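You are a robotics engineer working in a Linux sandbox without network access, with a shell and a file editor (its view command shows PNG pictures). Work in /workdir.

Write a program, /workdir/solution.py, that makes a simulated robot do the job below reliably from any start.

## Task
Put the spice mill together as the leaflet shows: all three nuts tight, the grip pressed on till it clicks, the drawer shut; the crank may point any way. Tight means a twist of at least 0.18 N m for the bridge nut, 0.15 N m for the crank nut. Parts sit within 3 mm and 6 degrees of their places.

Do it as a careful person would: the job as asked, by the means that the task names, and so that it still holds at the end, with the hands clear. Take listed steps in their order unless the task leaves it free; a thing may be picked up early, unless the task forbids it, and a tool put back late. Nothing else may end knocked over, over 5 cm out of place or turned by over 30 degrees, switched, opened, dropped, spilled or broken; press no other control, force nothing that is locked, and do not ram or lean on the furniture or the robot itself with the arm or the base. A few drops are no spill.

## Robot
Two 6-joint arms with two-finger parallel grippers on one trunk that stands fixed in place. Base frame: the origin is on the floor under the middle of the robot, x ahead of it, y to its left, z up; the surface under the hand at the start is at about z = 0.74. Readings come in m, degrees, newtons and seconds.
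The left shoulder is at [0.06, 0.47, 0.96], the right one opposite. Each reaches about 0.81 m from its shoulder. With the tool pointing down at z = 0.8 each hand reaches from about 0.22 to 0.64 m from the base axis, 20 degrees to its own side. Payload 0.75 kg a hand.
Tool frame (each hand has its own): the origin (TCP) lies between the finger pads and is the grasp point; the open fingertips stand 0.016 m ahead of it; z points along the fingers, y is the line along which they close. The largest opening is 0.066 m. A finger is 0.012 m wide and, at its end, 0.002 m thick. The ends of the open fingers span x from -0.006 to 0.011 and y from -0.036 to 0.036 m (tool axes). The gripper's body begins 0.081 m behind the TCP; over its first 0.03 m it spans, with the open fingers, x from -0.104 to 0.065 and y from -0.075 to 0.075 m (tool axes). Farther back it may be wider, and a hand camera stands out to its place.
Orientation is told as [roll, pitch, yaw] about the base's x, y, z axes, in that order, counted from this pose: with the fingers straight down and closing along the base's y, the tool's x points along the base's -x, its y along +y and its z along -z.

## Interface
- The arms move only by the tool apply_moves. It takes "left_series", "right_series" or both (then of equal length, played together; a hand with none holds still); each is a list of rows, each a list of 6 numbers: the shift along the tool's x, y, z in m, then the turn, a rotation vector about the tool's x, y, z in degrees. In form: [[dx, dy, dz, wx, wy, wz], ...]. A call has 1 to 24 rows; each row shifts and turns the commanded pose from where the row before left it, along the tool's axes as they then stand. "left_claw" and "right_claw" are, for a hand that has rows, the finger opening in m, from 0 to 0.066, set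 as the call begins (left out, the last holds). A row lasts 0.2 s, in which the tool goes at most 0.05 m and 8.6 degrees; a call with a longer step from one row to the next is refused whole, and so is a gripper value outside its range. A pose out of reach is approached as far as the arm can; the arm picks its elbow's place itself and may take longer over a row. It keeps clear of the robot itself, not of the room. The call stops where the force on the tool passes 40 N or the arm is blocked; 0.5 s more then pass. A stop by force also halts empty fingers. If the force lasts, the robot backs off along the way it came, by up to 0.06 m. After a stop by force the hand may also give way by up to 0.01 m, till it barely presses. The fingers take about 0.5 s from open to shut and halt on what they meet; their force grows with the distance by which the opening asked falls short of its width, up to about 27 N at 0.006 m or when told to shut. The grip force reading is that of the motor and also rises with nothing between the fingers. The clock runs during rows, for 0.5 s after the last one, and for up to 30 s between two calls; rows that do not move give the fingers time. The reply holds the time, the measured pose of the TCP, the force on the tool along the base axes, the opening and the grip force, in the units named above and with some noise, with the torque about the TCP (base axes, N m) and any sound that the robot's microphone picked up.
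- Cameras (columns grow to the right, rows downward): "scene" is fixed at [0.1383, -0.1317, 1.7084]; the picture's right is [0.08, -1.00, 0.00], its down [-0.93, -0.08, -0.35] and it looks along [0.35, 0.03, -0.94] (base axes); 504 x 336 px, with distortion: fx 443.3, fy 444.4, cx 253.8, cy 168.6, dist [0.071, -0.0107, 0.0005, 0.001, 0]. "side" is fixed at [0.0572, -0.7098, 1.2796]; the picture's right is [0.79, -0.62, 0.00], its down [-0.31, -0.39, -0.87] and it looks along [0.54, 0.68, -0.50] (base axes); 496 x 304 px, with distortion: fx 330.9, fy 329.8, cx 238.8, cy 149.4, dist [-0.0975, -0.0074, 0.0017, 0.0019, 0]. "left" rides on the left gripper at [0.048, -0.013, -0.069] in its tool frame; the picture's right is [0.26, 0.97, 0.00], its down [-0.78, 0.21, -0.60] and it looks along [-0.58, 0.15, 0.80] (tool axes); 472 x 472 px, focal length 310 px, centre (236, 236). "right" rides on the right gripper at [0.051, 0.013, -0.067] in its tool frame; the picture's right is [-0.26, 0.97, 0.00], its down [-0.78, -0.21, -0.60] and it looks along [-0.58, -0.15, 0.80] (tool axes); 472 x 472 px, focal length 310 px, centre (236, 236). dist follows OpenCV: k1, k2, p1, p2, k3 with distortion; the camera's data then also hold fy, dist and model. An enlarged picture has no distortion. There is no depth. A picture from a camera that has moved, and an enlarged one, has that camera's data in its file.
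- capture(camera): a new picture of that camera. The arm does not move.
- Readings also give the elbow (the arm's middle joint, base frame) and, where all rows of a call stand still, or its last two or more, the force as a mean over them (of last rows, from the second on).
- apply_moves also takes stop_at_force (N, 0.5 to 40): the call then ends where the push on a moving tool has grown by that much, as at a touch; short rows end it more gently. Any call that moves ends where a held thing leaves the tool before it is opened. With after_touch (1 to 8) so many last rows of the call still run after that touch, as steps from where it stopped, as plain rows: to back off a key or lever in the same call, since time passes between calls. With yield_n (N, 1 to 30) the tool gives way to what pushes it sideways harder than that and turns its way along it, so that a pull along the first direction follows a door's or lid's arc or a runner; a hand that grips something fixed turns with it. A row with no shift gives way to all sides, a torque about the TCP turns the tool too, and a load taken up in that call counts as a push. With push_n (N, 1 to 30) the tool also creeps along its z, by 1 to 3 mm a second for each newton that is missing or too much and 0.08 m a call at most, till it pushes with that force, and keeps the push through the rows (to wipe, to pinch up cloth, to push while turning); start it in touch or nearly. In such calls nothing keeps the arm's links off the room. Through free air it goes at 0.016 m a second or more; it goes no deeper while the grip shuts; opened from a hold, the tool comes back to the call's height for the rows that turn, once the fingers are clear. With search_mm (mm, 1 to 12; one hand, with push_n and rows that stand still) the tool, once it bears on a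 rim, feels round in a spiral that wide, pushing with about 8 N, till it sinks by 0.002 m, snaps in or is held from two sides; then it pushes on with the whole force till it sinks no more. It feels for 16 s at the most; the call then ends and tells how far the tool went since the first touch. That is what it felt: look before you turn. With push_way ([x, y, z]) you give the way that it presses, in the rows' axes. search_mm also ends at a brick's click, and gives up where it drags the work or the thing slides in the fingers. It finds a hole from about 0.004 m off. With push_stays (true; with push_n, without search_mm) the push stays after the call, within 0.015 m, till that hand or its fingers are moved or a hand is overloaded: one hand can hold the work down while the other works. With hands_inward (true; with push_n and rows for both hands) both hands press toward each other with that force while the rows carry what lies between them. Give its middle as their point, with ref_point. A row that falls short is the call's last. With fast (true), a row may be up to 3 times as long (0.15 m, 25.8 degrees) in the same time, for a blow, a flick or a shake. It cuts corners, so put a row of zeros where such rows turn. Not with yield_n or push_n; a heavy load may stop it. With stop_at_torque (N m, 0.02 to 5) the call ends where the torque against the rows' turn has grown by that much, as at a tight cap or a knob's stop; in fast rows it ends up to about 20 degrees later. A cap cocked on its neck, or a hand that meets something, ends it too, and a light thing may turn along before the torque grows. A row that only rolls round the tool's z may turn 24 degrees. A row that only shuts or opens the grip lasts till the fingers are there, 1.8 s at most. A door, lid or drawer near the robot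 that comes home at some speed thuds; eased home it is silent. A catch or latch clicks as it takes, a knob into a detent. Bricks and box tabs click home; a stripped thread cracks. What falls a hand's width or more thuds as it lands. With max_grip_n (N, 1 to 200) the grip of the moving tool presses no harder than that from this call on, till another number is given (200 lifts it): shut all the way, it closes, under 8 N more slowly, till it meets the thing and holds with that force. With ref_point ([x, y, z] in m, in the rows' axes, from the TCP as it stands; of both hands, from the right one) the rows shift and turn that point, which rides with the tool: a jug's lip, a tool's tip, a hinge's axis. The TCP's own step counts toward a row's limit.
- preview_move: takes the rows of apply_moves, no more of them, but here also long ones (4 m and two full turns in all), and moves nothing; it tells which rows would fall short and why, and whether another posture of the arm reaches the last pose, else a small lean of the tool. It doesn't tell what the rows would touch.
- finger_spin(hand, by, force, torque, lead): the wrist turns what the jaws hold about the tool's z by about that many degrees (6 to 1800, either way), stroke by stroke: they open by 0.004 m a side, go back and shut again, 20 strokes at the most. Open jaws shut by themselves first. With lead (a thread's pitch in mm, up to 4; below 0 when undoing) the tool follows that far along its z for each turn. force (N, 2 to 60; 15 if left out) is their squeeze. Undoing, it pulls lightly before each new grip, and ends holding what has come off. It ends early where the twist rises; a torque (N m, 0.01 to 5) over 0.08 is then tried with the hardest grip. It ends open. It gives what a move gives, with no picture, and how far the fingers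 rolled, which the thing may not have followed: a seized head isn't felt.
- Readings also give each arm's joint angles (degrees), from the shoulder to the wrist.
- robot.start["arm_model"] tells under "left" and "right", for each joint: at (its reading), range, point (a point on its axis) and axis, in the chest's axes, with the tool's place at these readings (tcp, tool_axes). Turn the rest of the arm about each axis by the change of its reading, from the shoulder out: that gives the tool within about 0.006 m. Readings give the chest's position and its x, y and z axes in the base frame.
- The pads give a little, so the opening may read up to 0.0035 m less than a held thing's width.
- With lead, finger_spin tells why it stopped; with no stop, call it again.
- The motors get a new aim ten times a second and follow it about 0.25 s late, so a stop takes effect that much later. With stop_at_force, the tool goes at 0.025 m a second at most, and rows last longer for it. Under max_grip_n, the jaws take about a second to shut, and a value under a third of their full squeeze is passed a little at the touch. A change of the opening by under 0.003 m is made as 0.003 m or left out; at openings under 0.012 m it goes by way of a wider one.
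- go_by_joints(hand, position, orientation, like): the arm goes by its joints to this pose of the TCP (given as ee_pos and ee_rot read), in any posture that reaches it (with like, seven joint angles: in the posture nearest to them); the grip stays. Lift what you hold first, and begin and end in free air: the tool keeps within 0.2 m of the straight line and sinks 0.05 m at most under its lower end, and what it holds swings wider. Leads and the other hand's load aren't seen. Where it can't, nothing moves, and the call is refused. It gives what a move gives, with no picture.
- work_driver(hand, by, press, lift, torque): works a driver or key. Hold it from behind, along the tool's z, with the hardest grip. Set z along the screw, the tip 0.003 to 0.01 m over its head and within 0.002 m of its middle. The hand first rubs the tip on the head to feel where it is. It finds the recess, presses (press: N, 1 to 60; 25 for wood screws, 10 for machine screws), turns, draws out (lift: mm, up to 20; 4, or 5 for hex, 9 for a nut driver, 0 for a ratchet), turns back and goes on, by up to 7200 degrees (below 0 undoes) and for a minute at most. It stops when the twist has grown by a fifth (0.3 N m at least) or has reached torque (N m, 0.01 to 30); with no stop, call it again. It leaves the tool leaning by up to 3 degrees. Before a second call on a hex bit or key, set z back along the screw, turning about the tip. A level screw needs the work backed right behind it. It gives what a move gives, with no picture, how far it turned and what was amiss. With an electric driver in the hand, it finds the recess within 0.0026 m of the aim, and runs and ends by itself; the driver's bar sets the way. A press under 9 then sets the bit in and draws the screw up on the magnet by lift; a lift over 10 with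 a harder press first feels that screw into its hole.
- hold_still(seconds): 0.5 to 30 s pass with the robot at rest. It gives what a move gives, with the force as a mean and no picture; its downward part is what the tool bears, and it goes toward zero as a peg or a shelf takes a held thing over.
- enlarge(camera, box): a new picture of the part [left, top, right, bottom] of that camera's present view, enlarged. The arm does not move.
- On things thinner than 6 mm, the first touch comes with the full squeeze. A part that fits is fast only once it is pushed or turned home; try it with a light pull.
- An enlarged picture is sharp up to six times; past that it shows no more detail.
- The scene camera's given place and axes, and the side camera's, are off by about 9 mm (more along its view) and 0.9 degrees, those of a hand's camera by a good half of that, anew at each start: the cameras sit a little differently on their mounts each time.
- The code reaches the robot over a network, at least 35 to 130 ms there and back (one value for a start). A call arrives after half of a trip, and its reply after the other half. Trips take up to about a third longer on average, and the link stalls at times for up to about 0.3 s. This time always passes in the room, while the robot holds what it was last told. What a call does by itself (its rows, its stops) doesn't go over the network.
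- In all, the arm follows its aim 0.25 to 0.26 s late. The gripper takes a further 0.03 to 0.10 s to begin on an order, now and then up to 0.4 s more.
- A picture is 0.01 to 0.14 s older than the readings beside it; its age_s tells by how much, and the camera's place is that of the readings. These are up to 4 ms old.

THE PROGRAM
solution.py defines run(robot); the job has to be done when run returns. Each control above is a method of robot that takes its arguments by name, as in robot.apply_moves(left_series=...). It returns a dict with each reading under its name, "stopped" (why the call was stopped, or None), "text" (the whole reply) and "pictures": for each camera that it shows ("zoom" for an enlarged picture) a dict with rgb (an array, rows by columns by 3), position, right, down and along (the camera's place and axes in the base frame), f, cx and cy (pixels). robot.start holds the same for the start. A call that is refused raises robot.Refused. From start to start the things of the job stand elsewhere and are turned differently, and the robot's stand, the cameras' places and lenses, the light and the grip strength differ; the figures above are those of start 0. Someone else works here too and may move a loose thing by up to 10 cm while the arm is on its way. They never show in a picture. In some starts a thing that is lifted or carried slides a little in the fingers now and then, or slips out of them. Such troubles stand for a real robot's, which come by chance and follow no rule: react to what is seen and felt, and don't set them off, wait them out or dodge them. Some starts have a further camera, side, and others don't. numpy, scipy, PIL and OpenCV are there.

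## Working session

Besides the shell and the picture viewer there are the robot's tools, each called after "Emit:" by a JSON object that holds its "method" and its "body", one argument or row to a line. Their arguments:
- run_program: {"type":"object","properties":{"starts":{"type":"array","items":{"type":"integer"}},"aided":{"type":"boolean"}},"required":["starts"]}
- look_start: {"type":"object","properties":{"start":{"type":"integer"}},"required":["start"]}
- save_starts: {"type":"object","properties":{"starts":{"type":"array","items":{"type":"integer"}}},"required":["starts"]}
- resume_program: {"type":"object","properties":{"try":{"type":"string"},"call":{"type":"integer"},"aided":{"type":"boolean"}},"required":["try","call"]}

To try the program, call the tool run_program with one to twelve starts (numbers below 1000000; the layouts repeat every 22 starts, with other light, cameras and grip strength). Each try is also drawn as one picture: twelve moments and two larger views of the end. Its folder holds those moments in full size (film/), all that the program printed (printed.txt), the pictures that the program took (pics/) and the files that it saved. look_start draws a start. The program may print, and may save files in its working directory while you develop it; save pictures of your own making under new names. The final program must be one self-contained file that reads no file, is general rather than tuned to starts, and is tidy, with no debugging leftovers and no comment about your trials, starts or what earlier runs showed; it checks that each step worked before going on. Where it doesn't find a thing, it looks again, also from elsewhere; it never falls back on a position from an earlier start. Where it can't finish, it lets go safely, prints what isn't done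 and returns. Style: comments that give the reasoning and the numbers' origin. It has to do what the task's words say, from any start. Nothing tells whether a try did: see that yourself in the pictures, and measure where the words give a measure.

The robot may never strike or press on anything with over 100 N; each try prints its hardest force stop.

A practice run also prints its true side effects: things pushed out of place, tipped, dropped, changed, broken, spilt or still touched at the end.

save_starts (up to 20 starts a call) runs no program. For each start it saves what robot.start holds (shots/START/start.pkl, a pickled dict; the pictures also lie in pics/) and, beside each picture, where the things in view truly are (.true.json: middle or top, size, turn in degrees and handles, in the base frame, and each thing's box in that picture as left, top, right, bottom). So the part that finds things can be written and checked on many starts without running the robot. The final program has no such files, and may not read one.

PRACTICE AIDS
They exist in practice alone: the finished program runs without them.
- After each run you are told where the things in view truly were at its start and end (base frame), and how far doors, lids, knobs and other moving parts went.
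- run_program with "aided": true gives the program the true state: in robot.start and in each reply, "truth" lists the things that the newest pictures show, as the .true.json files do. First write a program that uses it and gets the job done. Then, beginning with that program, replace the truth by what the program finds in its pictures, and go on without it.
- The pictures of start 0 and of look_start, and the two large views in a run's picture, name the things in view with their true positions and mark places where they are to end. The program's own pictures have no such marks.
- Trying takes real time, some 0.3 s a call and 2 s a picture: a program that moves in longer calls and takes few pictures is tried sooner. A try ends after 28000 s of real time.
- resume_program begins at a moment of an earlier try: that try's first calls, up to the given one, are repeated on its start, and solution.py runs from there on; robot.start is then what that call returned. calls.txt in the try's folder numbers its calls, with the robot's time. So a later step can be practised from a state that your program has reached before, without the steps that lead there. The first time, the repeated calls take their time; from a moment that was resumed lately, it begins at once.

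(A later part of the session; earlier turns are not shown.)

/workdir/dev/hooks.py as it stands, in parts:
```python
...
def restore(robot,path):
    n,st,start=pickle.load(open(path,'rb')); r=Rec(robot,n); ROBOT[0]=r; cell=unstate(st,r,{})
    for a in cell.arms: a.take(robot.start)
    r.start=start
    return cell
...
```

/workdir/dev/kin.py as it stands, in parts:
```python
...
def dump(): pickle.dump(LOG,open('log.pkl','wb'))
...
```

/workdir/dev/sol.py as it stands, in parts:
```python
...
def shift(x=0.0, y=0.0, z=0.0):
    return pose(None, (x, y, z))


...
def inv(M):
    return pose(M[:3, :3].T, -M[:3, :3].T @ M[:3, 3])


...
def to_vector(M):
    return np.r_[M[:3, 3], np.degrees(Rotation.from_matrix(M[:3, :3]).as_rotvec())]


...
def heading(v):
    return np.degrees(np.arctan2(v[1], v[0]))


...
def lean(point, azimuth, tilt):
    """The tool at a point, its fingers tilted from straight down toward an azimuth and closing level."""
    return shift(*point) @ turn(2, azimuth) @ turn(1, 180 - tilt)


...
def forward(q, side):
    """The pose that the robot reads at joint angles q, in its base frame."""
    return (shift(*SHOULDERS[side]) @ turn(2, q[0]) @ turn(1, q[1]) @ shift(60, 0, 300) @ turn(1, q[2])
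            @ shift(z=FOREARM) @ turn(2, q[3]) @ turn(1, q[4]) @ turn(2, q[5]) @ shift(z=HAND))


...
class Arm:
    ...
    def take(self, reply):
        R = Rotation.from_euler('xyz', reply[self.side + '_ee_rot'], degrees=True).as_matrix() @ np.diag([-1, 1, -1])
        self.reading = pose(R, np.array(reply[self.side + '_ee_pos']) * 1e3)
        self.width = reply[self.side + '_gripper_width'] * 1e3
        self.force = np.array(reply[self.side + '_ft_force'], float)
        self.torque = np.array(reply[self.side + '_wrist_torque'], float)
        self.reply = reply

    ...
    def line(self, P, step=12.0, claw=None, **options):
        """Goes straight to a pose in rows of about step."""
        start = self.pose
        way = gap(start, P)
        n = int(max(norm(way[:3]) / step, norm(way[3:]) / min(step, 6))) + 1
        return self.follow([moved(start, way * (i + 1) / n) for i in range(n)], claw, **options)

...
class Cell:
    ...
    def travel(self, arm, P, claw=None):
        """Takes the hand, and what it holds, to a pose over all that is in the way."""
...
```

```bash
cd /workdir; cat src/60_job.py src/70_handle.py
```

```text
# ---------------------------------------------------------------------------------------------------------------
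# Knowing where things are, and getting about among them
# ---------------------------------------------------------------------------------------------------------------

PARKED = {'left': np.array([20, -20, 97, 0, 100, 0.0]), 'right': np.array([-20, -20, 97, 0, 100, 0.0])}
MIDDLE = np.array([0, 0, TOP])          # of the mill
LOOSE = ('drawer', 'block', 'hopper', 'bridge', 'crank', 'ring', 'nut', 'nut', 'cap', 'grip')


class Cell:
    """The two arms and the things on the table."""

    def __init__(self, robot):
        self.robot = robot
        self.arms = [Arm(robot, side) for side in SHOULDERS]
        self.mill = Thing('mill', np.eye(4))
        self.things = [self.mill]
        self.sightings = []

    def room(self, *without):
        return Room([t for t in self.things if t not in without])

    def scenery(self, *without):
        return [(t.shape, t.pose) for t in self.things if t.shape and t not in without]

    # ----- calibration -----

    def find_mill(self):
        """Finds the mill in the overview, and so where the robot and the scene camera stand in its frame."""
        x0, x1, y0, y1 = area = (300, 720, -300, 300)       # where both arms can work on it
        picture = overview(self.robot, level(oblong(x0 - 100, x1 + 100, y0 - 100, y1 + 100), TABLE_Z))
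        view = View(picture, shift(z=-TABLE_Z) @ camera_pose(picture))
        belief, found = Tints(view, area).search('mill', [], (8, 8, 8, 0.5, 0.5, 6))
        if belief < 0.45:
            raise Trouble('the mill was not found')
        self.scene = inv(found.pose) @ view.camera
        self.base = shift(z=-TABLE_Z) @ turn(2, -heading(found.pose[:2, 0])) @ shift(*-found.pose[:2, 3])
        self.unknowns = np.zeros(28)
        self.solve()

    def solve(self):
        """Fits the robot's place, and each arm's joint offsets and tool offset, to all sightings of the mill."""
        def adopt(x):
            for i, arm in enumerate(self.arms):
                arm.base = shift(*x[:3]) @ turn(2, x[3]) @ self.base
                arm.offsets, arm.tool = x[4 + 12 * i:10 + 12 * i], from_vector(x[10 + 12 * i:16 + 12 * i])

        def errors(x):
            adopt(x)
            frame = shift(*MIDDLE)
            rest = [root @ to_vector(inv(frame) @ arm.pose_at(q) @ mill @ frame) for arm, q, mill, root in self.sightings]
            spread = np.r_[25, 25, 3, 1, np.tile([1, 1.5, 2, 3, 3, 3, 2, 2, 2, 0.5, 0.5, 0.5], 2)]
            return np.concatenate([*rest, x / spread])

        self.unknowns = least_squares(errors, self.unknowns, loss='soft_l1', f_scale=2, xtol=1e-4).x
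        adopt(self.unknowns)

    def see_mill(self, arm, sigma=(3, 3, 3, 0.7, 0.7, 0.7), view=None):
        """Where the mill is by this arm's reckoning, here and now; None if it is not made out."""
        view = view or arm.look()
        frame = shift(*MIDDLE)
        found = locate(view, self.mill.shape, np.eye(4), sigma, frame, self.scenery(self.mill))
        if found.score < 0.5 or found.count < 60:
            return None
        # What the arm's model leaves unexplained, 0.5 mm and 0.15 degrees, bounds the worth of a sighting.
        spread = np.linalg.inv(found.weight + 1e-6 * np.eye(6)) + np.diag(np.repeat([0.5, 0.15], 3) ** 2)
        root = np.linalg.cholesky(np.linalg.inv(spread)).T
        self.sightings.append((arm, view.joints, inv(arm.pose_at(view.joints)) @ found.pose, root))
        return found.pose

    def calibrate(self, arm):
        """Looks at the mill in postures that differ in every joint."""
        outward = heading(-arm.shoulder)
        seen = 0
        for tilt, aside, twist, distance in ((25, 0, 0, 190), (40, 30, 0, 170), (10, 35, 25, 170), (5, 0, -30, 150),
                                             (20, -35, -20, 170), (40, -30, 15, 160), (45, 0, 0, 150), (25, 0, 0, 130)):
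            # The camera sees best what lies a little above the fingers' line.
            poses = [lean(MIDDLE, outward + aside * k, tilt + more) @ turn(2, twist * k) @ shift(30, 0, -distance - back)
                     for more, back, k in ((0, 0, 1), (8, 20, 1), (15, 40, 0.8), (20, 80, 0.6), (25, 120, 0.5))]
            poses = [P for P in poses if arm.margin(P) > 0 and self.room().clearance(P, OPEN) > 25]
            if poses:
                self.travel(arm, shift(z=15) @ poses[0])
                arm.line(poses[0])
                if self.see_mill(arm, (20, 20, 15, 3, 3, 3) if seen < 3 else (6, 6, 6, 1.5, 1.5, 1.5)) is not None:
                    seen += 1
                    self.solve()
        if seen < 4:
            raise Trouble(f'the {arm.side} camera did not make out the mill')

    # ----- getting about -----

    def raised(self, arm, P, height):
        """A pose higher up, drawn in toward the shoulder as far as the reach asks."""
        inward = (arm.shoulder - P[:3, 3]) * (1, 1, 0)
        for share in np.arange(0, 0.3, 0.02):
            higher = shift(*inward * share + (0, 0, height)) @ P
            if arm.margin(higher) > -3:
                break
        return higher

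    def travel(self, arm, P, claw=None):
        """Takes the hand, and what it holds, to a pose over all that is in the way."""
        room, start = self.room(*[arm.held[0]] if arm.held else []), arm.pose
        opening = max(arm.width, claw or 0)

        def clearance(M):
            if arm.held is None:
                return room.clearance(M, opening)
            load = apply(M @ arm.held[1], arm.held[0].shape.points)
            return min(room.clearance(M, opening), room.distance(load), load[:, 2].min())

        def shortfall(route):
            stops, worst = [arm.joints, *route], 0
            for a, b in zip(stops, stops[1:]):
                for t in np.linspace(0, 1, int(abs(b - a).max() / 2) + 2)[1:]:
                    M = arm.pose_at(a + (b - a) * t)
                    # The arm strays the more, the farther it is from either end.
                    wanted = min(25, *(c + 0.2 * norm(M[:3, 3] - end[:3, 3]) for c, end in ends))
                    worst = max(worst, wanted - clearance(M))
            return worst

        ends, best = [(clearance(M), M) for M in (start, P)], None
        for height in (0, 60, 110, 160, 210, 260, 310):
            route = [arm.joints_for(self.raised(arm, M, height - M[2, 3])) for M in (start, P) if height > M[2, 3] + 15]
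            route.append(arm.joints_for(P))
            short = shortfall(route)
            if best is None or short < best[0]:
                best = short, route
            if short < 2:
                break
        for q in best[1]:
            if not arm.swing(q, claw):
                raise Trouble(f'the {arm.side} arm was stopped on its way: {arm.reply["stopped"]}')

    def park(self, arm):
        if abs(arm.joints - PARKED[arm.side]).max() > 6:
            self.travel(arm, arm.pose_at(PARKED[arm.side]))
# ---------------------------------------------------------------------------------------------------------------
# Choosing a grasp, picking a part up and setting it down
# ---------------------------------------------------------------------------------------------------------------

APPROACH = 55       # the hand comes in along its fingers from this far, where its camera sees all of a part


class Carry:
    """One way to move a part: arm, grasp, the part's turn about its own axis at the pick, and its pose at the end."""

    def __init__(self, cost, arm, grasp, spin, goal):
        self.cost, self.arm, self.grasp, self.spin, self.goal = cost, arm, grasp, spin, goal


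def spins(kind):
    """The turns about a part's own axis that leave it as it is."""
    return range(0, 360, {'drawer': 360, 'crank': 360, 'bridge': 180, 'cap': 60}.get(kind, 15))


class Handler(Cell):
    def strain(self, arm, room, poses, opening):
        """How awkward some poses are, by the joints' margins and the hand's clearance; infinite if one won't do."""
        margin = arm.margin(poses[0])
        if margin > 0:
            margin = min(margin, *(arm.margin(P) + 2 for P in poses[1:]))
        if margin <= 0:
            return np.inf
        clear = min(room.clearance(P, opening) for P in poses)
        if clear < 2.5:
            return np.inf
        q = arm.joints_for(poses[0])
        return max(0, 1 - margin / 10) + 2 * max(0, 1 - clear / 12) ** 2 + (abs(q[3]) + abs(q[5])) / 300

    def best_pick(self, arm, kind, M, grasp, room):
        options = []
        for spin in spins(kind):
            P = M @ turn(2, spin) @ grasp.pose
            # A lying part is taken with the jaws about level.
            if abs(P[2, 1]) < 0.3 and P[2, 2] < -0.3:
                path = [P, P @ shift(z=-18), P @ shift(z=-APPROACH), shift(z=25) @ P]
                options.append((self.strain(arm, room, path, grasp.opening) + 5 * abs(P[2, 1]) * (kind == 'grip'), spin))
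        return min(options, default=(np.inf, 0))

    def best_place(self, arm, goals, rise, grasp, room):
        options = []
        for goal in goals:
            P = goal @ grasp.pose
            path = [P, P @ shift(z=-25), *(shift(z=rise * k) @ P for k in (0.25, 0.5, 1))]
            options.append((self.strain(arm, room, path, min(grasp.opening, grasp.width + 10)), goal))
        return min(options, key=lambda option: option[0])

    def plan(self, thing, goals, rise):
        """The best way to carry a part straight to one of its goals."""
        room, carries = self.room(thing), []
        for arm in self.arms:
            for grasp in grasps_for(thing.kind):
                pick, spin = self.best_pick(arm, thing.kind, thing.pose, grasp, room)
                if pick < np.inf:
                    place, goal = self.best_place(arm, goals, rise, grasp, room)
                    carries.append(Carry(pick + place + grasp.cost, arm, grasp, spin, goal))
        return min(carries, key=lambda c: c.cost, default=None)

    def see_lying(self, arm, thing, spread):
        view = arm.look(thing.middle, 2.2 * thing.shape.radius + 4 * spread)
        sigma = (spread, spread, 1.5, 0.5, 0.5, spread if len(spins(thing.kind)) < 12 or thing.kind == 'grip' else 0.1)
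        found = locate(view, thing.shape, thing.pose, sigma, others=self.scenery(thing))
        if found.score < 0.35:
            raise Trouble(f'the {thing.kind} is not where it was')
        thing.pose = found.pose

    def see_held(self, arm, spread=1.0):
        """Measures how the part sits in the fingers."""
        thing, held = arm.held
        view = arm.look(apply(arm.pose @ held, thing.shape.middle), 2.3 * thing.shape.radius)
        tool = arm.pose
        # Between the pads it can slide, and turn about the line along which they close, far more than otherwise.
        found = locate(view, thing.shape, tool @ held, np.array([2, 0.7, 2, 2, 5, 2]) * spread, tool @ shift(z=PAD),
                       self.scenery(thing))
        arm.held = thing, inv(tool) @ found.pose
        return found

    def pick(self, thing, carry):
        arm, grasp = carry.arm, carry.grasp
        on_part = turn(2, carry.spin) @ grasp.pose
        self.travel(arm, shift(z=12) @ thing.pose @ on_part @ shift(z=-APPROACH), OPEN)
        arm.line(thing.pose @ on_part @ shift(z=-APPROACH))
        self.see_lying(arm, thing, 6)
        arm.line(thing.pose @ on_part @ shift(z=-28), 8)
        self.see_lying(arm, thing, 1.5)
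        P = thing.pose @ on_part
        arm.settle(P @ shift(z=-20), 1, 2)
        arm.line(P @ shift(z=-9), 3, grasp.opening)
        arm.settle(P, 0.6)
        print('before', gap(P, arm.pose))
        arm.jaws(0, max_grip_n=200)
        print('width', arm.width, gap(P, arm.pose))
        arm.held = thing, inv(arm.pose) @ thing.pose @ turn(2, carry.spin)
        arm.line(shift(z=38) @ arm.pose, 6)
        self.see_held(arm)

    def sink(self, arm, P, guided, step=3.0, press=9.0):
        """Lowers the hand to a pose and on till it is held up; within guided of the pose it no longer steers sideways.

        The arm gives 1 mm for about 0.35 N, so what it lags behind the rows tells the push.  Gives the height left.
        """
        lag = 0.0
        while lag < press:
            start = arm.pose
            way = gap(start, P)
            if way[2] > 4:
                break
            if -way[2] < guided or lag > 4:
                way *= 0
            way[2] = -step
            arm.line(moved(start, way), 1.5)
            lag = max(lag + step + (arm.pose - start)[2, 3], 0) * (1 if (start - arm.pose)[2, 3] < 0.5 * step else 0.5)
            print('    sink', gap(P, arm.pose), round(lag, 1), arm.force)
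        return (arm.pose - P)[2, 3], lag

    def let_go(self, arm, lag, opening):
        thing, held = arm.held
        arm.line(shift(z=lag) @ arm.pose, 4)
        thing.pose, arm.held = arm.pose @ held, None
        arm.jaws(opening)
        arm.line(shift(z=6) @ arm.pose @ shift(z=-40), 6)
```

```bash
cd /workdir; cat dev/hooks.py dev/x1.py dev/x2.py build.py; cat runs/015_start9/printed.txt | cut -c1-220 | head -150; ls runs/015_start9 runs/015_start9/film
```

```text
# ======== dev hooks ========
import pickle, os, sys, json
np.set_printoptions(precision=2,suppress=True,linewidth=200)
NAMES={'spice drawer':'drawer','burr spindle':'spindle','ring burr':'ring','copper hopper':'hopper','mill bridge':'bridge','mill crank':'crank','bridge nut':'nut','crank nut':'cap','crank grip':'grip','spindle block':'block'}
class Rec:
    """counts calls, keeps a log of the moves"""
    def __init__(s,robot,n=0): s.r=robot; s.start=robot.start; s.Refused=robot.Refused; s.n=n; s.t=0; s.log=open('moves.txt','w')
    def __getattr__(s,name):
        f=getattr(s.r,name)
        def g(**k):
            r=f(**k); s.n+=1; s.t=r.get('t',s.t)
            if name not in('capture','enlarge'):
                for side in ('left','right'):
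                    if side+'_series' in k or k.get('hand')==side or name=='hold_still':
                        rows=np.array(k.get(side+'_series',[[0]*6])); 
                        print(s.n,r['t'],name[:5],side[0],len(rows),(rows.sum(0)*[1e3,1e3,1e3,1,1,1]).round(1),{a:b for a,b in k.items() if 'series' not in a},'->',r[side+'_ee_pos'],r[side+'_ee_rot'],'F',r[side+'_ft_force'],'T',r[side+'_wrist_torque'],'w',r[side+'_gripper_width'],r[side+'_grasp_force'],extra(r),file=s.log,flush=True)
                if extra(r): print('   !',s.n,extra(r))
            return r
        return g
def extra(r): return {k:v for k,v in r.items() if not k.startswith(('left_','right_','chest')) and k not in('t','text','pictures','truth') and v and 'allow' not in k} or ''
ROBOT=[None]; NPIC=[0]
def dbg(view,items,tag):
    sc=2 if view.size.max()<600 else 1
    im=cv2.resize(view.rgb[:,:,::-1],None,fx=sc,fy=sc,interpolation=cv2.INTER_CUBIC)
    for shape,M,oth in items:
        P,n=view.outline(shape,M,oth,4)
        if len(P)==0: continue
        u=view.pixels(P); off,w=view.nearest_edges(u,n,2)
        for p,o,k in zip(u,off,w): cv2.circle(im,tuple(np.int32(((p+0.5)*sc-0.5)*8)),7,(0,255,0) if abs(o)<1 and k>0.3 else (255,0,255),-1,cv2.LINE_AA,3)
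    cv2.imwrite(f'd{ROBOT[0].n:04d}_{tag}.jpg',im)
KIND={id(s):k for k,s in SHAPES.items()}
_locate=locate
def locate(view,shape,expected,sigma,frame=None,others=(),*a,**k):
    f=_locate(view,shape,expected,sigma,frame,others,*a,**k); tag=KIND.get(id(shape),'x')
    dbg(view,[(shape,f.pose,others)],tag)
    c=shift(*shape.middle) if tag=='mill' else np.eye(4)
    print(f'   see {ROBOT[0].n} {tag} {f.score:.2f} n{f.count} d',gap(expected@c,f.pose@c))
    pickle.dump(dict(rgb=view.rgb,f=view.f,centre=view.centre,camera=view.camera,blockers=[(KIND.get(id(s),'finger%d'%(s is FINGER_MASKS[1])),M) for s,M in view.blockers],expected=expected,found=f.pose,sigma=sigma,frame=frame,others=[(KIND.get(id(s)),M) for s,M in others]),open(f'v{ROBOT[0].n:04d}_{tag}.pkl','wb'))
    return f
def snap(arm,tag,at=None,size=None):
    v=arm.look(at,size); cv2.imwrite(f's{ROBOT[0].n:04d}_{tag}.jpg',v.rgb[:,:,::-1]); return v
def scene_snap(cell,tag,at=(0,0,100),half=130,cam='scene'):
    lens=cell.robot.start['pictures'][cam] if cam in cell.robot.start['pictures'] else cell.lenses[cam]
    v=View(lens,cell.arms[0].base@camera_pose(lens)); u=v.pixels(np.array(at,float)); h=half*v.f/norm(v.camera[:3,3]-at)
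    r=cell.robot.enlarge(camera=cam,box=[int(x) for x in (u[0]-h*1.3,u[1]-h,u[0]+h*1.3,u[1]+h)])
    cv2.imwrite(f's{ROBOT[0].n:04d}_{tag}.jpg',r['pictures']['zoom']['rgb'][:,:,::-1]); return r
def truth(cell,*kinds):
    r=cell.robot.capture(camera='scene'); t=r.get('truth') or []; t=t['things'] if isinstance(t,dict) else t
    for x in t:
        if NAMES.get(x['name']) in kinds: print('   TRUTH',x['name'],apply(cell.truebase,np.array(x['centre'])*1e3),'size',np.array(x['size'])*1e3,'yaw',x['yaw'],{k:v for k,v in x.items() if k not in('name','centre','size','yaw','box')})
class Pk(pickle.Pickler):
    def persistent_id(s,o):
        if isinstance(o,Rec): return 'robot'
        if isinstance(o,Shape): return KIND.get(id(o))
    def reducer_override(s,o):
        if isinstance(o,type) and globals().get(o.__name__) is o: return (str,('CLS:'+o.__name__,))
        return NotImplemented
def state(o,memo):
    if isinstance(o,Rec): return ('@robot',)
    if isinstance(o,Shape): return ('@shape',KIND.get(id(o)))
    if type(o).__name__ in globals() and hasattr(o,'__dict__'):
        if id(o) not in memo: memo[id(o)]=d={'@cls':type(o).__name__}; d.update({k:state(v,memo) for k,v in o.__dict__.items()})
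        return memo[id(o)]
    if type(o) in(list,tuple): return type(o)(state(v,memo) for v in o)
    if type(o) is dict: return {k:state(v,memo) for k,v in o.items()}
    return o
def unstate(o,robot,memo):
    if type(o) is tuple and o and isinstance(o[0],str) and o[0]=='@robot': return robot
    if type(o) is tuple and o and isinstance(o[0],str) and o[0]=='@shape': return SHAPES.get(o[1])
    if type(o) is dict and '@cls' in o:
        if id(o) not in memo:
            c=globals()['Job' if o['@cls']=='Cell' and 'Job' in globals() else o['@cls']]; memo[id(o)]=x=c.__new__(c); x.__dict__.update({k:unstate(v,robot,memo) for k,v in o.items() if k!='@cls'})
        return memo[id(o)]
    if type(o) in(list,tuple): return type(o)(unstate(v,robot,memo) for v in o)
    if type(o) is dict: return {k:unstate(v,robot,memo) for k,v in o.items()}
    return o
def save(cell,tag):
    cell.arms[0].take(cell.robot.hold_still(seconds=0.5))
    pickle.dump((cell.robot.n,state(cell,{}),cell.robot.start),open(f'ck_{tag}.pkl','wb')); print(f'CHECKPOINT {tag} call {cell.robot.n} t {cell.robot.t} wall {time.time()-T0:.0f}')
def restore(robot,path):
    n,st,start=pickle.load(open(path,'rb')); r=Rec(robot,n); ROBOT[0]=r; cell=unstate(st,r,{})
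    for a in cell.arms: a.take(robot.start)
    r.start=start
    return cell
T0=time.time()
def run(robot):
    robot=ROBOT[0]=Rec(robot); cell=Cell(robot)
    for a in cell.arms: a.swing(PARKED[a.side])
    cell.find_mill()
    LAY=pickle.load(open('/workdir/dev/layouts.pkl','rb'))
    m=min((l['mill'] for l in LAY.values()),key=lambda m:norm(np.array(m[:2])+cell.base[:2,3])); cell.truebase=shift(-m[0],-m[1],-740)
    picture=overview(robot,apply(inv(cell.base),level(oblong(*WORK_AREA),0))); T=Tints(View(picture,cell.scene))
    t=robot.capture(camera='scene')['truth']; t=t['things'] if isinstance(t,dict) else t
    for k in LOOSE:
        b,f=T.search(k,cell.scenery(),(4,4,2,.5,.5,8)); M=f.pose
        if k=='ring': M=shift(*apply(cell.truebase,[np.array(x['centre'])*1e3 for x in t if x['name']=='ring burr'][0])[:2])
        cell.things.append(Thing(k,M)); print(k,round(b,2),to_vector(M))
        if k=='block': cell.things.append(Thing('spindle',M@shift(z=18)))
    for a in cell.arms:
        cell.travel(a,lean((-150,100 if a.side=='left' else -100,300),heading(-a.shoulder),0))
        print('eye',a.find_eye(),a.eye[:3,3]); cell.calibrate(a); cell.park(a)
    print(cell.unknowns,to_vector(cell.arms[0].base),to_vector(cell.truebase))
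    for arm,q,mill,root in cell.sightings: print(arm.side,q,to_vector(shift(z=-TOP)@arm.pose_at(q)@mill@shift(z=TOP)))
    save(cell,'cal')
Job=Handler
def run(robot):
    c=restore(robot,'/workdir/runs/014_start9/ck_cal.pkl')
    get=lambda k:[t for t in c.things if t.kind==k][0]
    def put(kind,seat,rise,entry,hover=8):
        t=get(kind); t0=time.time(); carry=c.plan(t,[seat@turn(2,a) for a in spins(kind)],rise); arm=carry.arm
        print('PLAN',kind,arm.side,round(carry.cost,2),180-slant(carry.grasp.pose),to_vector(carry.goal),time.time()-t0)
        for a in c.arms:
            if a is not arm: c.park(a)
        c.pick(t,carry)
        tool=lambda h,mill=np.eye(4): mill@shift(z=h)@carry.goal@inv(arm.held[1])
        c.travel(arm,tool(rise+20)); arm.line(tool(rise+6),6)
        mill=c.see_mill(arm); c.see_held(arm); mill=np.eye(4) if mill is None else mill
        arm.settle(tool(rise,mill),0.5,2)
        if rise>entry+hover:
            n=int((rise-entry-hover)/15)+1
            for h in np.linspace(rise,entry+hover,n+1)[1:]: arm.line(tool(h,mill),4)
        m=c.see_mill(arm); c.see_held(arm); mill=mill if m is None else m
        arm.settle(tool(entry+3,mill),0.3,1.5)
        left,lag=c.sink(arm,tool(0,mill),entry-2); print('LEFT',left,lag)
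        c.see_held(arm); print('part at',to_vector(inv(mill)@arm.pose@arm.held[1]))
        c.let_go(arm,lag,min(carry.grasp.opening,carry.grasp.width+10)); snap(arm,kind); truth(c,kind); t.pose=carry.goal
        save(c,kind)
    put('spindle',shift(z=RECESS),30,11)
    put('ring',shift(z=RECESS),115,19)
    put('hopper',shift(z=TOP),104,15)
#!/usr/bin/env python
import sys,glob
src='\n\n'.join(open(f).read() for f in sorted(glob.glob('/workdir/src/*.py')))
open('/workdir/dev/sol.py','w').write(src)
if len(sys.argv)>1:
    src+='\n\n'+open('/workdir/dev/hooks.py').read()
    if sys.argv[1]!='dev': src+='\n\n'+open(sys.argv[1]).read()
open('/workdir/solution.py','w').write(src)
PLAN spindle left 0.22 20.0 [  0.   0.  62.   0.   0. -45.] 0.6063590049743652
   see 87 spindle 0.62 n179 d [-0.87  0.08  1.27  0.18  0.08  0.  ]
   see 89 spindle 0.62 n205 d [-0.52  0.69  0.5   0.15  0.3  -0.  ]
before [-0.74 -0.1  -1.06  0.18  0.1   0.  ]
width 8.9 [-0.69  0.02 -1.1  -0.01  0.17 -0.18]
   see 106 spindle 0.73 n177 d [-0.09 -0.26  0.2   0.44  1.29  0.06]
   see 111 mill 0.85 n298 d [ 0.    0.77  0.01  0.04  0.05 -0.05]
   see 112 spindle 0.79 n176 d [ 0.01 -0.06 -0.36  0.19  0.38 -0.06]
   see 115 mill 0.87 n343 d [ 0.12  0.6   0.41  0.12  0.05 -0.01]
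   see 116 spindle 0.76 n175 d [ 0.03 -0.1  -0.16  0.05  0.14  0.05]
    sink [ 0.14 -0.86 13.48  0.04 -0.1  -0.08] 2.1 [-3.   1.8 -1.4]
    sink [ 0.82 -1.68 12.63 -0.16 -0.3   0.06] 4.3 [ 0.9  0.1 -0.4]
    sink [ 0.68 -1.03  9.74 -0.16 -0.32  0.01] 2.2 [ 1.5 -1.1  0.3]
    sink [ 0.19 -1.14  6.89 -0.08 -0.12 -0.03] 1.2 [-1.1  1.1  1.5]
    sink [ 0.3  -1.14  6.79 -0.08 -0.12 -0.03] 4.1 [-3.2  2.3  4.4]
    sink [ 1.85 -1.69  6.74 -0.61 -0.36 -0.36] 7.0 [-2.4  1.4  4.4]
    sink [ 2.38 -1.99  6.66 -0.75 -0.36 -0.4 ] 10.0 [-1.1  1.2  7.4]
LEFT 6.663372845179282 9.95203110934964
   see 128 spindle 0.72 n146 d [-1.2   0.99  0.18  0.83  0.97 -0.01]
part at [  1.6   -2.5   69.19  -0.22   0.6  -45.45]
   TRUTH burr spindle [  0.23  -0.33 105.  ] size [ 26.  26. 117.] yaw -123.0 {'tilt': 0, 'foot_top_z': [0.787, 0.904]}
CHECKPOINT spindle call 134 t 149.1 wall 143
PLAN ring left inf 10.000000000000028 [ 0.  0. 62.  0.  0.  0.] 0.8960976600646973
   see 138 ring 0.44 n403 d [-1.16 -2.03  0.09 -0.08  0.21 -0.  ]
   see 140 ring 0.40 n512 d [ 0.37  0.13 -0.03  0.06 -0.02 -0.  ]
before [ 0.24 -0.07  0.32 -0.13  0.1  -0.16]
width 40.9 [ 0.47 -0.39  0.33 -0.23  0.13 -0.06]
   see 148 ring 0.42 n510 d [ 0.73  0.25  0.12 -0.81 -0.19  1.12]
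   ! 150 {'left hand out of reach, approached as far as the arm can': 'row 18 (row 18: the arm is stretched; short by 0.004 m and 3.0 degrees)'}
   see 152 mill 0.76 n242 d [ 0.32 -0.58  0.53 -0.05 -0.13  0.12]
   see 153 ring 0.49 n508 d [-0.06 -0.07 -0.02 -0.19  0.05  0.46]
   ! 163 {'left hand out of reach, approached as far as the arm can': 'row 5 (row 5: the arm is stretched; short by 0.003 m and 0.0 degrees)'}
   see 170 mill 0.68 n361 d [-0.08  0.68  0.29 -0.02 -0.24  0.12]
   see 171 ring 0.54 n470 d [ 1.09  0.12  0.06  0.18 -2.95  1.18]
    sink [ 0.86 -0.37 14.95  0.01  0.04  0.08] 0.0 [ 3.3 -2.7 -2.4]
    sink [ 0.86 -0.45 13.82  0.01 -0.05  0.13] 1.9 [ 0.4 -1.  -1.6]
    sink [ 1.08 -0.72 10.8  -0.08 -0.15  0.29] 0.9 [ 2.4 -1.2  2.7]
    sink [ 1.62 -1.46 14.42 -0.4  -0.55  0.08] 7.5 [-2.8  2.9 -1.3]
    sink [ 1.64 -1.61 11.29 -0.41 -0.65  0.06] 3.7 [ 1.7 -1.8  5.6]
    sink [ 1.55 -1.71 11.37 -0.49 -0.74  0.28] 6.8 [-2.9  2.1  1.3]
    sink [ 1.66 -2.1  11.37 -0.5  -0.74  0.16] 9.8 [-1.7  0.1  4.6]
LEFT 11.37393936610107 9.787975780492285
   see 189 ring 0.52 n468 d [ 0.03 -0.12  0.25 -0.21 -0.6   0.56]
part at [ 2.32 -2.8  73.79 -0.78 -1.36  0.69]
   TRUTH ring burr [ 0.23 -0.33 71.  ] size [42. 42. 26.] yaw -57.0 {'tilt': 0, 'foot_top_z': [0.798, 0.824]}
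CHECKPOINT ring call 195 t 240.5 wall 275
PLAN hopper left 0.59 14.0 [  0.    0.   73.5  -0.   -0.  -90. ] 1.7167809009552002
   see 200 hopper 0.80 n584 d [-1.61 -0.41  1.91 -0.02  0.41  0.  ]
   see 202 hopper 0.77 n626 d [-0.18  0.08  0.31  0.02  0.07  0.  ]
before [ 0.34 -0.25 -0.3  -0.08  0.04  0.16]
width 3.2 [ 1.55 -0.51 -0.07 -0.04 -0.31  0.29]
   see 216 hopper 0.68 n502 d [ 1.31 -0.64  0.27  0.89 -0.07 -0.85]
   see 220 mill 0.86 n265 d [-0.74  0.01  0.24  0.09  0.32 -0.01]
   see 221 hopper 0.59 n496 d [-0.11 -0.06 -0.11  0.02  0.19 -0.2 ]
   see 229 mill 0.79 n328 d [ 0.34 -0.13  0.08  0.15  0.31  0.  ]
   see 230 hopper 0.64 n471 d [ 0.06 -0.01 -0.13  0.05  0.07 -0.22]
    sink [ 0.48  0.69 15.22  0.24 -0.02  0.14] 4.6 [-0.5  2.3 -1.2]
    sink [ 1.78 -0.5  15.74 -0.14 -0.44  0.09] 8.1 [-0.4  0.8 -2.4]
    sink [ 2.5  -1.62 14.32 -0.45 -0.67 -0.16] 9.7 [-0.1 -0.5 -0.6]
LEFT 14.322481787559937 9.721796362070833
   see 244 hopper 0.64 n471 d [-0.02  0.01  0.01 -0.    0.03 -0.55]
part at [  2.55  -2.96  87.93   0.14  -0.8  -90.77]
   TRUTH copper hopper [-0.77 -0.33 91.  ] size [68. 68. 34.] yaw 159.0 {'tilt': 0, 'foot_top_z': [0.814, 0.848]}
CHECKPOINT hopper call 250 t 306.1 wall 365
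runs/015_start9:
calls.txt
ck_hopper.pkl
ck_ring.pkl
ck_spindle.pkl
d0087_spindle.jpg
d0089_spindle.jpg
d0106_spindle.jpg
d0111_mill.jpg
d0112_spindle.jpg
d0115_mill.jpg
d0116_spindle.jpg
d0128_spindle.jpg
d0138_ring.jpg
d0140_ring.jpg
d0148_ring.jpg
d0152_mill.jpg
d0153_ring.jpg
d0170_mill.jpg
d0171_ring.jpg
d0189_ring.jpg
d0200_hopper.jpg
d0202_hopper.jpg
d0216_hopper.jpg
d0220_mill.jpg
d0221_hopper.jpg
d0229_mill.jpg
d0230_hopper.jpg
d0244_hopper.jpg
film
film.png
moves.txt
pics
printed.txt
s0132_spindle.jpg
s0193_ring.jpg
s0248_hopper.jpg
solution.py
v0087_spindle.pkl
v0089_spindle.pkl
v0106_spindle.pkl
v0111_mill.pkl
v0112_spindle.pkl
v0115_mill.pkl
v0116_spindle.pkl
v0128_spindle.pkl
v0138_ring.pkl
v0140_ring.pkl
v0148_ring.pkl
v0152_mill.pkl
v0153_ring.pkl
v0170_mill.pkl
v0171_ring.pkl
v0189_ring.pkl
v0200_hopper.pkl
v0202_hopper.pkl
v0216_hopper.pkl
v0220_mill.pkl
v0221_hopper.pkl
v0229_mill.pkl
v0230_hopper.pkl
v0244_hopper.pkl

runs/015_start9/film:
00_0s.png
01_23s.png
02_50s.png
03_66s.png
04_94s.png
05_111s.png
06_140s.png
07_157s.png
08_200s.png
09_234s.png
10_282s.png
11_306s.png
```

```bash
cd /workdir; python - <<'E'
import re
for l in open('runs/015_start9/moves.txt'):
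    n=int(l.split()[0])
    if 113<=n<=133 or 154<=n<=192:
        l=re.sub(r"\{[^}]*\}","",l,1); print(l.strip()[:200])
E
```

```text
113 128.8 apply l 4 [ 2.4  1.3  3.3 -0.3 -0.6  0.1]  -> [0.5314, 0.0724, 0.9062] [5.2, -22.3, -48.9] F [1.4, -1.4, 0.8] T [0.08, 0.0, -0.02] w 0.0089 33.1
114 130.0 apply l 3 [ 3.9 -1.6  9.3 -0.1 -0.4  0.1]  -> [0.5321, 0.0721, 0.8984] [5.4, -23.0, -49.0] F [1.5, -1.0, -0.8] T [0.02, 0.05, -0.02] w 0.0089 32.9
117 131.8 apply l 4 [ 2.8 -1.3  3.9 -0.2  0.2  0.1]  -> [0.5314, 0.0731, 0.8935] [5.4, -23.0, -49.1] F [1.9, -1.2, -0.8] T [-0.02, 0.05, 0.0] w 0.0089 33.7
118 132.7 apply l 2 [ 0.  -1.6  1.3 -0.1  0.2  0.1]  -> [0.5312, 0.0732, 0.8917] [5.4, -23.0, -48.9] F [0.9, -0.6, 0.0] T [0.03, 0.05, -0.02] w 0.0089 33.2
119 133.7 apply l 2 [-0.7 -1.5  0.2  0.   0.2  0.3]  -> [0.5295, 0.0733, 0.8913] [5.7, -22.5, -48.9] F [-2.0, 2.1, -0.6] T [-0.04, 0.02, -0.03] w 0.0089 33.0
120 134.7 apply l 2 [-1.9 -0.3  0.5  0.3 -0.3  0.2]  -> [0.5306, 0.0715, 0.892] [5.8, -22.7, -49.3] F [-3.9, 1.8, -1.9] T [0.04, -0.04, 0.0] w 0.0089 33.4
121 135.9 apply l 3 [ 1.3 -0.2  2.8  0.3 -0.  -0.1]  -> [0.5307, 0.0708, 0.8911] [5.6, -22.8, -49.3] F [-3.0, 1.8, -1.4] T [0.01, -0.01, 0.01] w 0.0089 33.0
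122 137.1 apply l 3 [ 1.9  0.2  2.5  0.1  0.  -0.1]  -> [0.5313, 0.0699, 0.8903] [5.6, -23.1, -49.2] F [0.9, 0.1, -0.4] T [0.04, 0.03, 0.04] w 0.0089 32.7
123 138.3 apply l 3 [ 1.2 -0.3  2.7  0.  -0.   0. ]  -> [0.5311, 0.0705, 0.8874] [5.6, -23.1, -49.3] F [1.5, -1.1, 0.3] T [0.08, 0.04, 0.0] w 0.0089 32.8
124 139.5 apply l 3 [ 2.3 -0.   2.4  0.1  0.3 -0. ]  -> [0.5306, 0.0704, 0.8845] [5.5, -22.9, -49.3] F [-1.1, 1.1, 1.5] T [0.03, -0.07, 0.03] w 0.0089 33.1
125 140.7 apply l 3 [ 1.2 -0.3  2.7  0.  -0.   0. ]  -> [0.5307, 0.0704, 0.8844] [5.5, -22.9, -49.3] F [-3.2, 2.3, 4.4] T [0.11, 0.1, -0.01] w 0.0089 32.7
126 141.9 apply l 3 [ 1.2 -0.3  2.7  0.  -0.   0. ]  -> [0.5321, 0.0698, 0.8843] [5.3, -23.4, -49.6] F [-2.4, 1.4, 4.4] T [0.04, 0.02, -0.03] w 0.0089 33.1
127 143.1 apply l 3 [ 1.2 -0.3  2.7  0.  -0.   0. ]  -> [0.5326, 0.0695, 0.8842] [5.2, -23.5, -49.6] F [-1.1, 1.2, 7.4] T [0.12, 0.13, -0.01] w 0.0089 33.3
129 144.5 apply l 3 [-4.   1.1 -9.1 -0.1  0.  -0.1]  -> [0.5304, 0.0714, 0.8842] [5.1, -22.6, -49.5] F [-2.5, 2.5, -0.1] T [-0.08, -0.11, 0.0] w 0.0089 32.5
130 145.7 apply l 2 [0. 0. 0. 0. 0. 0.]  -> [0.5303, 0.0715, 0.884] [5.1, -22.5, -49.5] F [-2.4, 3.2, -0.1] T [-0.04, -0.02, -0.01] w 0.0199 0.0
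131 147.9 apply l 8 [ -3.    4.3 -45.3  -0.2   0.   -0.3]  -> [0.5207, 0.0807, 0.9132] [5.0, -21.5, -49.0] F [2.6, -3.8, -0.8] T [-0.11, -0.04, 0.04] w 0.0199 0.0
154 178.5 apply l 11 [-0.4 -2.5  5.4 -0.1 -0.4  0.3]  -> [0.529, 0.0786, 0.9397] [2.4, -14.1, -1.4] F [-1.6, 1.9, -2.8] T [-0.04, -0.07, -0.02] w 0.0409 33.2
155 181.3 apply l 11 [-2.1  1.1 -5.7  0.  -0.1  0.1]  -> [0.5283, 0.0791, 0.9469] [2.2, -14.2, -1.3] F [-1.0, -0.2, -0.5] T [-0.04, 0.0, 0.03] w 0.0409 33.3
156 183.9 apply l 10 [-1.   0.3  1.4 -0.2  0.   0.2]  -> [0.5291, 0.0802, 0.9468] [2.7, -14.3, -1.8] F [-0.7, 1.0, -0.8] T [-0.03, -0.08, 0.01] w 0.0409 33.0
157 186.5 apply l 10 [-0.3 -0.8  1.1  0.2  0.1 -0.3]  -> [0.5293, 0.0798, 0.9485] [2.5, -14.4, -1.8] F [-0.8, 0.5, -0.4] T [-0.05, -0.04, -0.01] w 0.0409 33.3
158 188.9 apply l 9 [ 0.4 -0.5  2.7  0.   0.2 -0.3]  -> [0.5294, 0.0788, 0.9482] [2.2, -14.4, -1.8] F [-0.2, 0.1, -0.3] T [0.04, -0.01, 0.02] w 0.0409 33.0
159 191.3 apply l 9 [ 0.4  0.5  2.4 -0.3  0.2 -0.3]  -> [0.5293, 0.0789, 0.9433] [2.4, -14.1, -1.2] F [-0.6, 0.4, -0.7] T [0.0, -0.01, 0.04] w 0.0409 33.4
160 193.9 apply l 10 [-0.9  0.6 -2.3  0.1 -0.1  0.3]  -> [0.5291, 0.0793, 0.9431] [2.4, -14.0, -1.1] F [-0.4, 0.4, -0.6] T [-0.04, -0.06, -0.02] w 0.0409 32.9
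161 196.7 apply l 10 [-1.1  0.2 -2.5  0.1 -0.2  0.4]  -> [0.5288, 0.0798, 0.9399] [2.9, -13.8, -1.8] F [0.7, -1.0, -1.4] T [0.05, 0.01, 0.01] w 0.0409 32.3
162 199.7 apply l 12 [-2.2 -0.1 -5.5  0.4 -0.4 -0.3]  -> [0.5293, 0.0798, 0.9437] [2.5, -13.9, -1.6] F [-0.4, 0.5, -1.6] T [-0.05, -0.04, -0.03] w 0.0409 32.9
163 201.3 apply l 10 [-0.8 -0.3 -2.   0.1 -0.3 -0.1]  -> [0.5294, 0.0797, 0.9445] [2.4, -13.9, -1.6] F [-0.2, 0.4, -2.5] T [-0.04, -0.03, 0.0] w 0.0409 33.1 {'left hand out of reach, approached as far
164 202.7 apply l 4 [-0.2 -3.4 12.2 -0.  -0.3 -0. ]  -> [0.5328, 0.078, 0.9434] [1.9, -14.7, -1.3] F [0.3, 0.9, 0.3] T [0.04, 0.06, 0.01] w 0.0409 32.7
165 204.7 apply l 7 [ 3.6 -4.7 24.  -0.5  0.5  0.4]  -> [0.5364, 0.0753, 0.917] [2.4, -14.3, -1.3] F [-1.8, 2.1, -1.5] T [-0.08, -0.03, 0.02] w 0.0409 32.9
166 206.1 apply l 4 [ 1.4 -3.9 11.5  0.   0.   0.5]  -> [0.5389, 0.073, 0.9055] [2.6, -14.4, -1.7] F [-1.4, 1.0, -1.0] T [0.0, -0.05, -0.01] w 0.0409 33.2
167 207.4 apply l 4 [ 3.5 -2.9 13.9  0.2  0.1  0.6]  -> [0.538, 0.0719, 0.8724] [3.6, -13.3, -2.9] F [5.5, -3.5, -1.9] T [0.06, 0.01, 0.04] w 0.0409 33.6
168 208.4 apply l 2 [-1.9 -1.1 -3.7  1.  -1.  -0.2]  -> [0.5387, 0.0699, 0.8767] [2.7, -14.1, -3.0] F [3.7, -3.6, -2.1] T [-0.02, -0.02, -0.01] w 0.0409 32.7
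169 209.9 apply l 4 [ 3.5 -0.2 14.6  0.1 -0.2 -0. ]  -> [0.5381, 0.0703, 0.8624] [2.8, -13.9, -3.1] F [3.4, -3.5, -2.2] T [0.01, 0.03, 0.01] w 0.0409 33.3
172 211.8 apply l 4 [0.9 1.7 5.4 0.3 2.6 0.5]  -> [0.5394, 0.0689, 0.8741] [1.4, -13.1, -3.0] F [-2.6, 1.7, -1.4] T [0.01, -0.02, 0.01] w 0.0409 32.9
173 214.2 apply l 9 [ 3.4  2.7 12.8 -1.   1.7  0.5]  -> [0.5385, 0.0712, 0.8617] [2.5, -11.3, -3.8] F [-3.3, 3.3, -1.9] T [0.0, -0.06, 0.04] w 0.0409 33.1
174 215.4 apply l 3 [ 0.4  0.7  4.4 -0.  -0.  -0.2]  -> [0.5386, 0.0715, 0.8578] [2.4, -11.1, -3.7] F [-1.9, 1.8, -0.8] T [-0.01, -0.07, 0.01] w 0.0409 32.3
175 216.4 apply l 2 [-0.   0.5  1.7 -0.1 -0.2 -0.1]  -> [0.538, 0.0736, 0.8448] [3.0, -10.6, -3.5] F [2.7, -2.6, 2.4] T [0.07, 0.15, 0.03] w 0.0409 32.7
176 218.5 apply l 8 [ -3.1  -1.  -10.3   0.5  -0.7   0.1]  -> [0.5395, 0.0727, 0.8521] [2.7, -11.1, -3.7] F [1.1, -0.9, -2.5] T [-0.03, -0.05, 0.03] w 0.0409 33.1
177 219.7 apply l 3 [-0.2 -0.6 -3.4  0.2 -0.2 -0.1]  -> [0.5393, 0.073, 0.8499] [2.8, -11.0, -3.9] F [3.5, -3.2, -1.9] T [0.0, 0.03, -0.03] w 0.0409 32.9
178 221.1 apply l 4 [-0.8 -0.7 -5.5  0.3 -0.3 -0.3]  -> [0.5394, 0.073, 0.862] [2.1, -11.7, -3.1] F [-0.4, 1.8, -2.8] T [-0.04, -0.07, 0.01] w 0.0409 32.4
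179 222.5 apply l 4 [ 1.3 -1.2  4.4 -0.3  0.3  0.5]  -> [0.5407, 0.0711, 0.8699] [1.9, -12.0, -3.4] F [-2.6, 3.0, -1.0] T [-0.06, -0.03, -0.01] w 0.0409 33.1
180 224.8 apply l 7 [ 3.8  0.5  9.6 -0.6  0.7  0.1]  -> [0.5383, 0.0729, 0.8515] [2.9, -10.9, -3.7] F [1.6, -1.6, -2.2] T [0.03, 0.05, 0.02] w 0.0409 32.9
181 226.0 apply l 3 [-1.5 -0.7 -3.8  0.4 -0.4 -0.1]  -> [0.5383, 0.0728, 0.8514] [2.8, -11.0, -3.7] F [0.3, -0.8, -2.0] T [0.0, -0.01, 0.04] w 0.0409 32.6
182 227.2 apply l 3 [-0.2 -0.9  3.   0.3 -0.3  0.1]  -> [0.5399, 0.0716, 0.8484] [2.5, -11.3, -3.6] F [3.3, -2.7, -2.4] T [0.02, 0.03, 0.0] w 0.0409 32.7
183 228.4 apply l 3 [ 0.6 -0.2  2.9  0.  -0.   0.1]  -> [0.5399, 0.0715, 0.8473] [2.5, -11.4, -3.6] F [0.4, -1.0, -1.6] T [0.05, 0.06, 0.0] w 0.0409 33.1
184 229.6 apply l 3 [ 0.6 -0.2  2.9  0.  -0.   0.1]  -> [0.5401, 0.0712, 0.8443] [2.4, -11.5, -3.5] F [2.4, -1.2, 2.7] T [0.03, 0.09, 0.0] w 0.0409 33.1
185 230.8 apply l 3 [ 0.6 -0.1  2.9  0.  -0.   0.1]  -> [0.5406, 0.0704, 0.848] [2.1, -11.9, -3.7] F [-2.8, 2.9, -1.3] T [-0.08, -0.04, -0.01] w 0.0409 32.9
186 232.0 apply l 3 [ 0.6 -0.1  2.9  0.  -0.   0.1]  -> [0.5406, 0.0702, 0.8449] [2.1, -12.0, -3.8] F [1.7, -1.8, 5.6] T [0.05, 0.09, 0.02] w 0.0409 33.3
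187 233.2 apply l 3 [ 0.6 -0.1  2.9  0.   0.   0.1]  -> [0.5405, 0.0701, 0.845] [2.0, -12.1, -3.6] F [-2.9, 2.1, 1.3] T [0.0, -0.02, 0.04] w 0.0409 32.9
188 234.3 apply l 3 [ 0.6 -0.1  2.9  0.   0.   0.1]  -> [0.5406, 0.0697, 0.845] [2.0, -12.1, -3.7] F [-1.7, 0.1, 4.6] T [0.06, 0.14, 0.02] w 0.0409 32.8
190 235.8 apply l 3 [-2.1  0.4 -9.6 -0.   0.  -0.2]  -> [0.5398, 0.0703, 0.8458] [2.3, -11.8, -3.9] F [3.7, -2.8, -0.5] T [0.04, 0.07, 0.0] w 0.0409 33.1
191 236.9 apply l 2 [0. 0. 0. 0. 0. 0.]  -> [0.5399, 0.0703, 0.8448] [2.2, -11.9, -3.9] F [3.1, -2.6, -1.7] T [0.02, 0.07, 0.03] w 0.0519 0.1
192 239.2 apply l 8 [ -4.5   2.6 -45.7  -0.1   0.   -0.8]  -> [0.5362, 0.0721, 0.9006] [1.6, -12.5, -3.0] F [-1.3, 0.9, 0.6] T [-0.06, -0.05, -0.02] w 0.0519 0.1<stdin>:5: DeprecationWarning: 'count' is passed as positional argument
```

View /workdir/runs/015_start9/film.png

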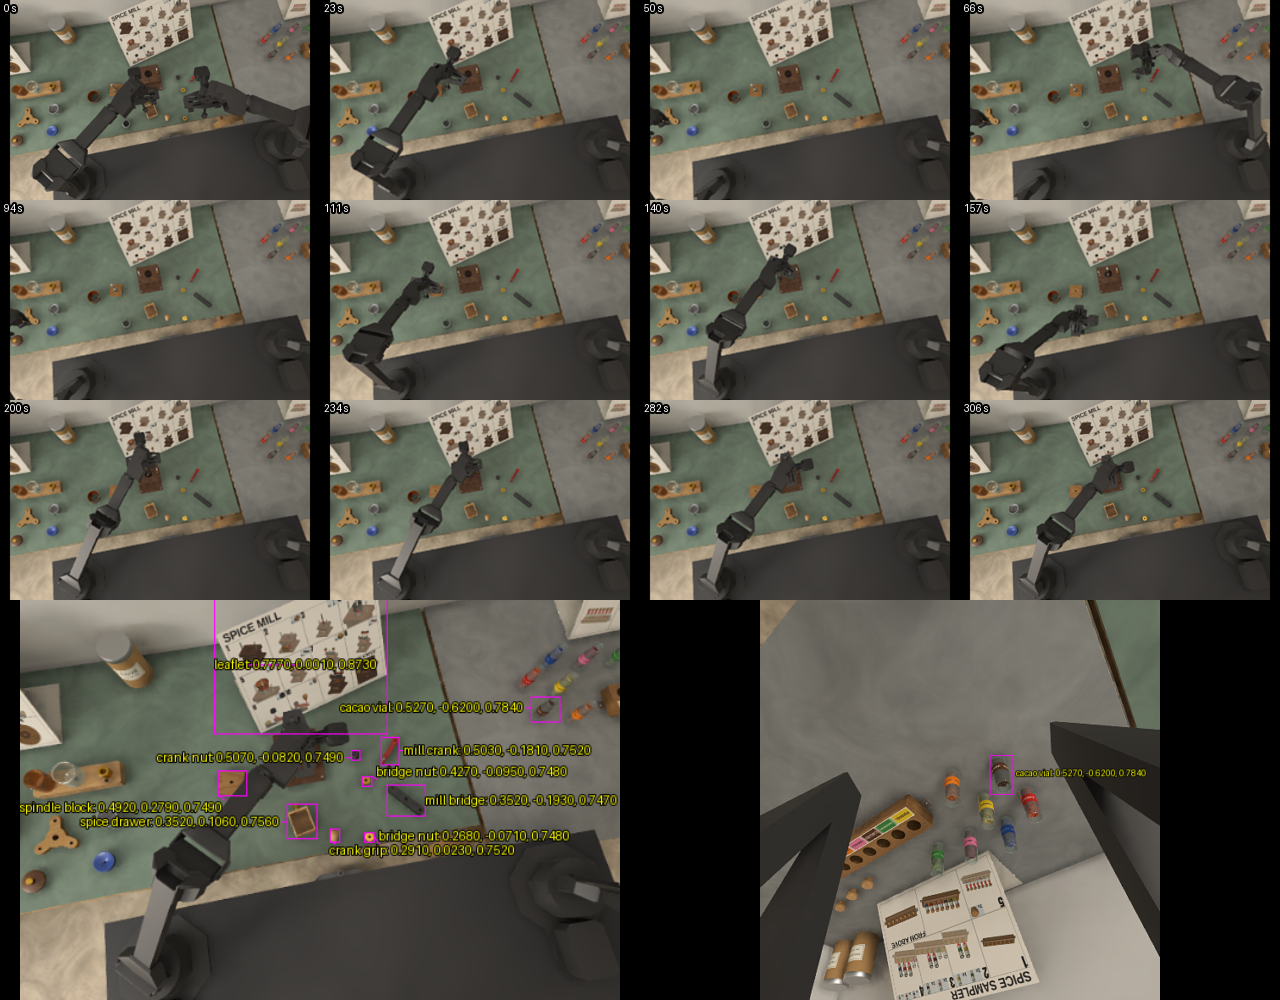

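View /workdir/start0/pics/000_scene.png

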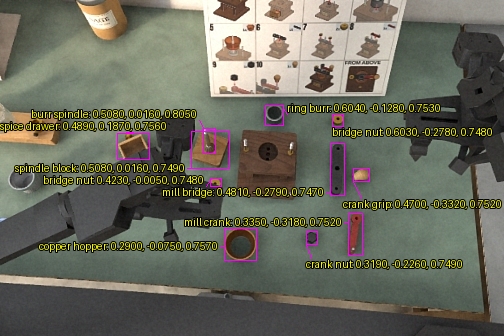

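```bash
cd /workdir; cat > dev/x3.py <<'E'
def run(robot):
    c=restore(robot,'/workdir/runs/014_start9/ck_cal.pkl'); arm=c.arms[0]; log=[]
    P=lean((0,0,230),heading(-arm.shoulder),35); c.travel(arm,shift(z=15)@P); arm.line(P)
    C=[arm.reading.copy()]; q0=arm.joints; print(q0)
    def cmd(qs,tag):
        rows=[]
        for q in qs:
            M=forward(q,'left'); r=to_vector(inv(C[0])@M); C[0]=M; rows.append([float(v) for v in (*r[:3]/1e3,*r[3:])])
        arm.take(c.robot.apply_moves(left_series=rows)); log.append((tag,qs[-1].copy(),arm.joints,arm.force,arm.torque,arm.reading,arm.reply['t']))
    amp=np.array([1,2.5,1.5,1.5,1.5,1.5])
    tri=np.r_[np.arange(1,11),np.arange(9,-11,-1),np.arange(-9,11),np.arange(9,-1,-1)]/10
    for s in tri: cmd([q0+amp*s],'one')
    last=0
    for s in tri[1::2]: cmd([q0+amp*x for x in np.linspace(last,s,7)[1:]],'slow'); last=s
    for i in range(6): cmd([q0],'still')
    for i in range(3): arm.take(c.robot.hold_still(seconds=5)); log.append(('hold',q0,arm.joints,arm.force,arm.torque,arm.reading,arm.reply['t']))
    pickle.dump(log,open('hyst.pkl','wb'))
E
./build.py dev/x3.py
```

```text
(no output)
```

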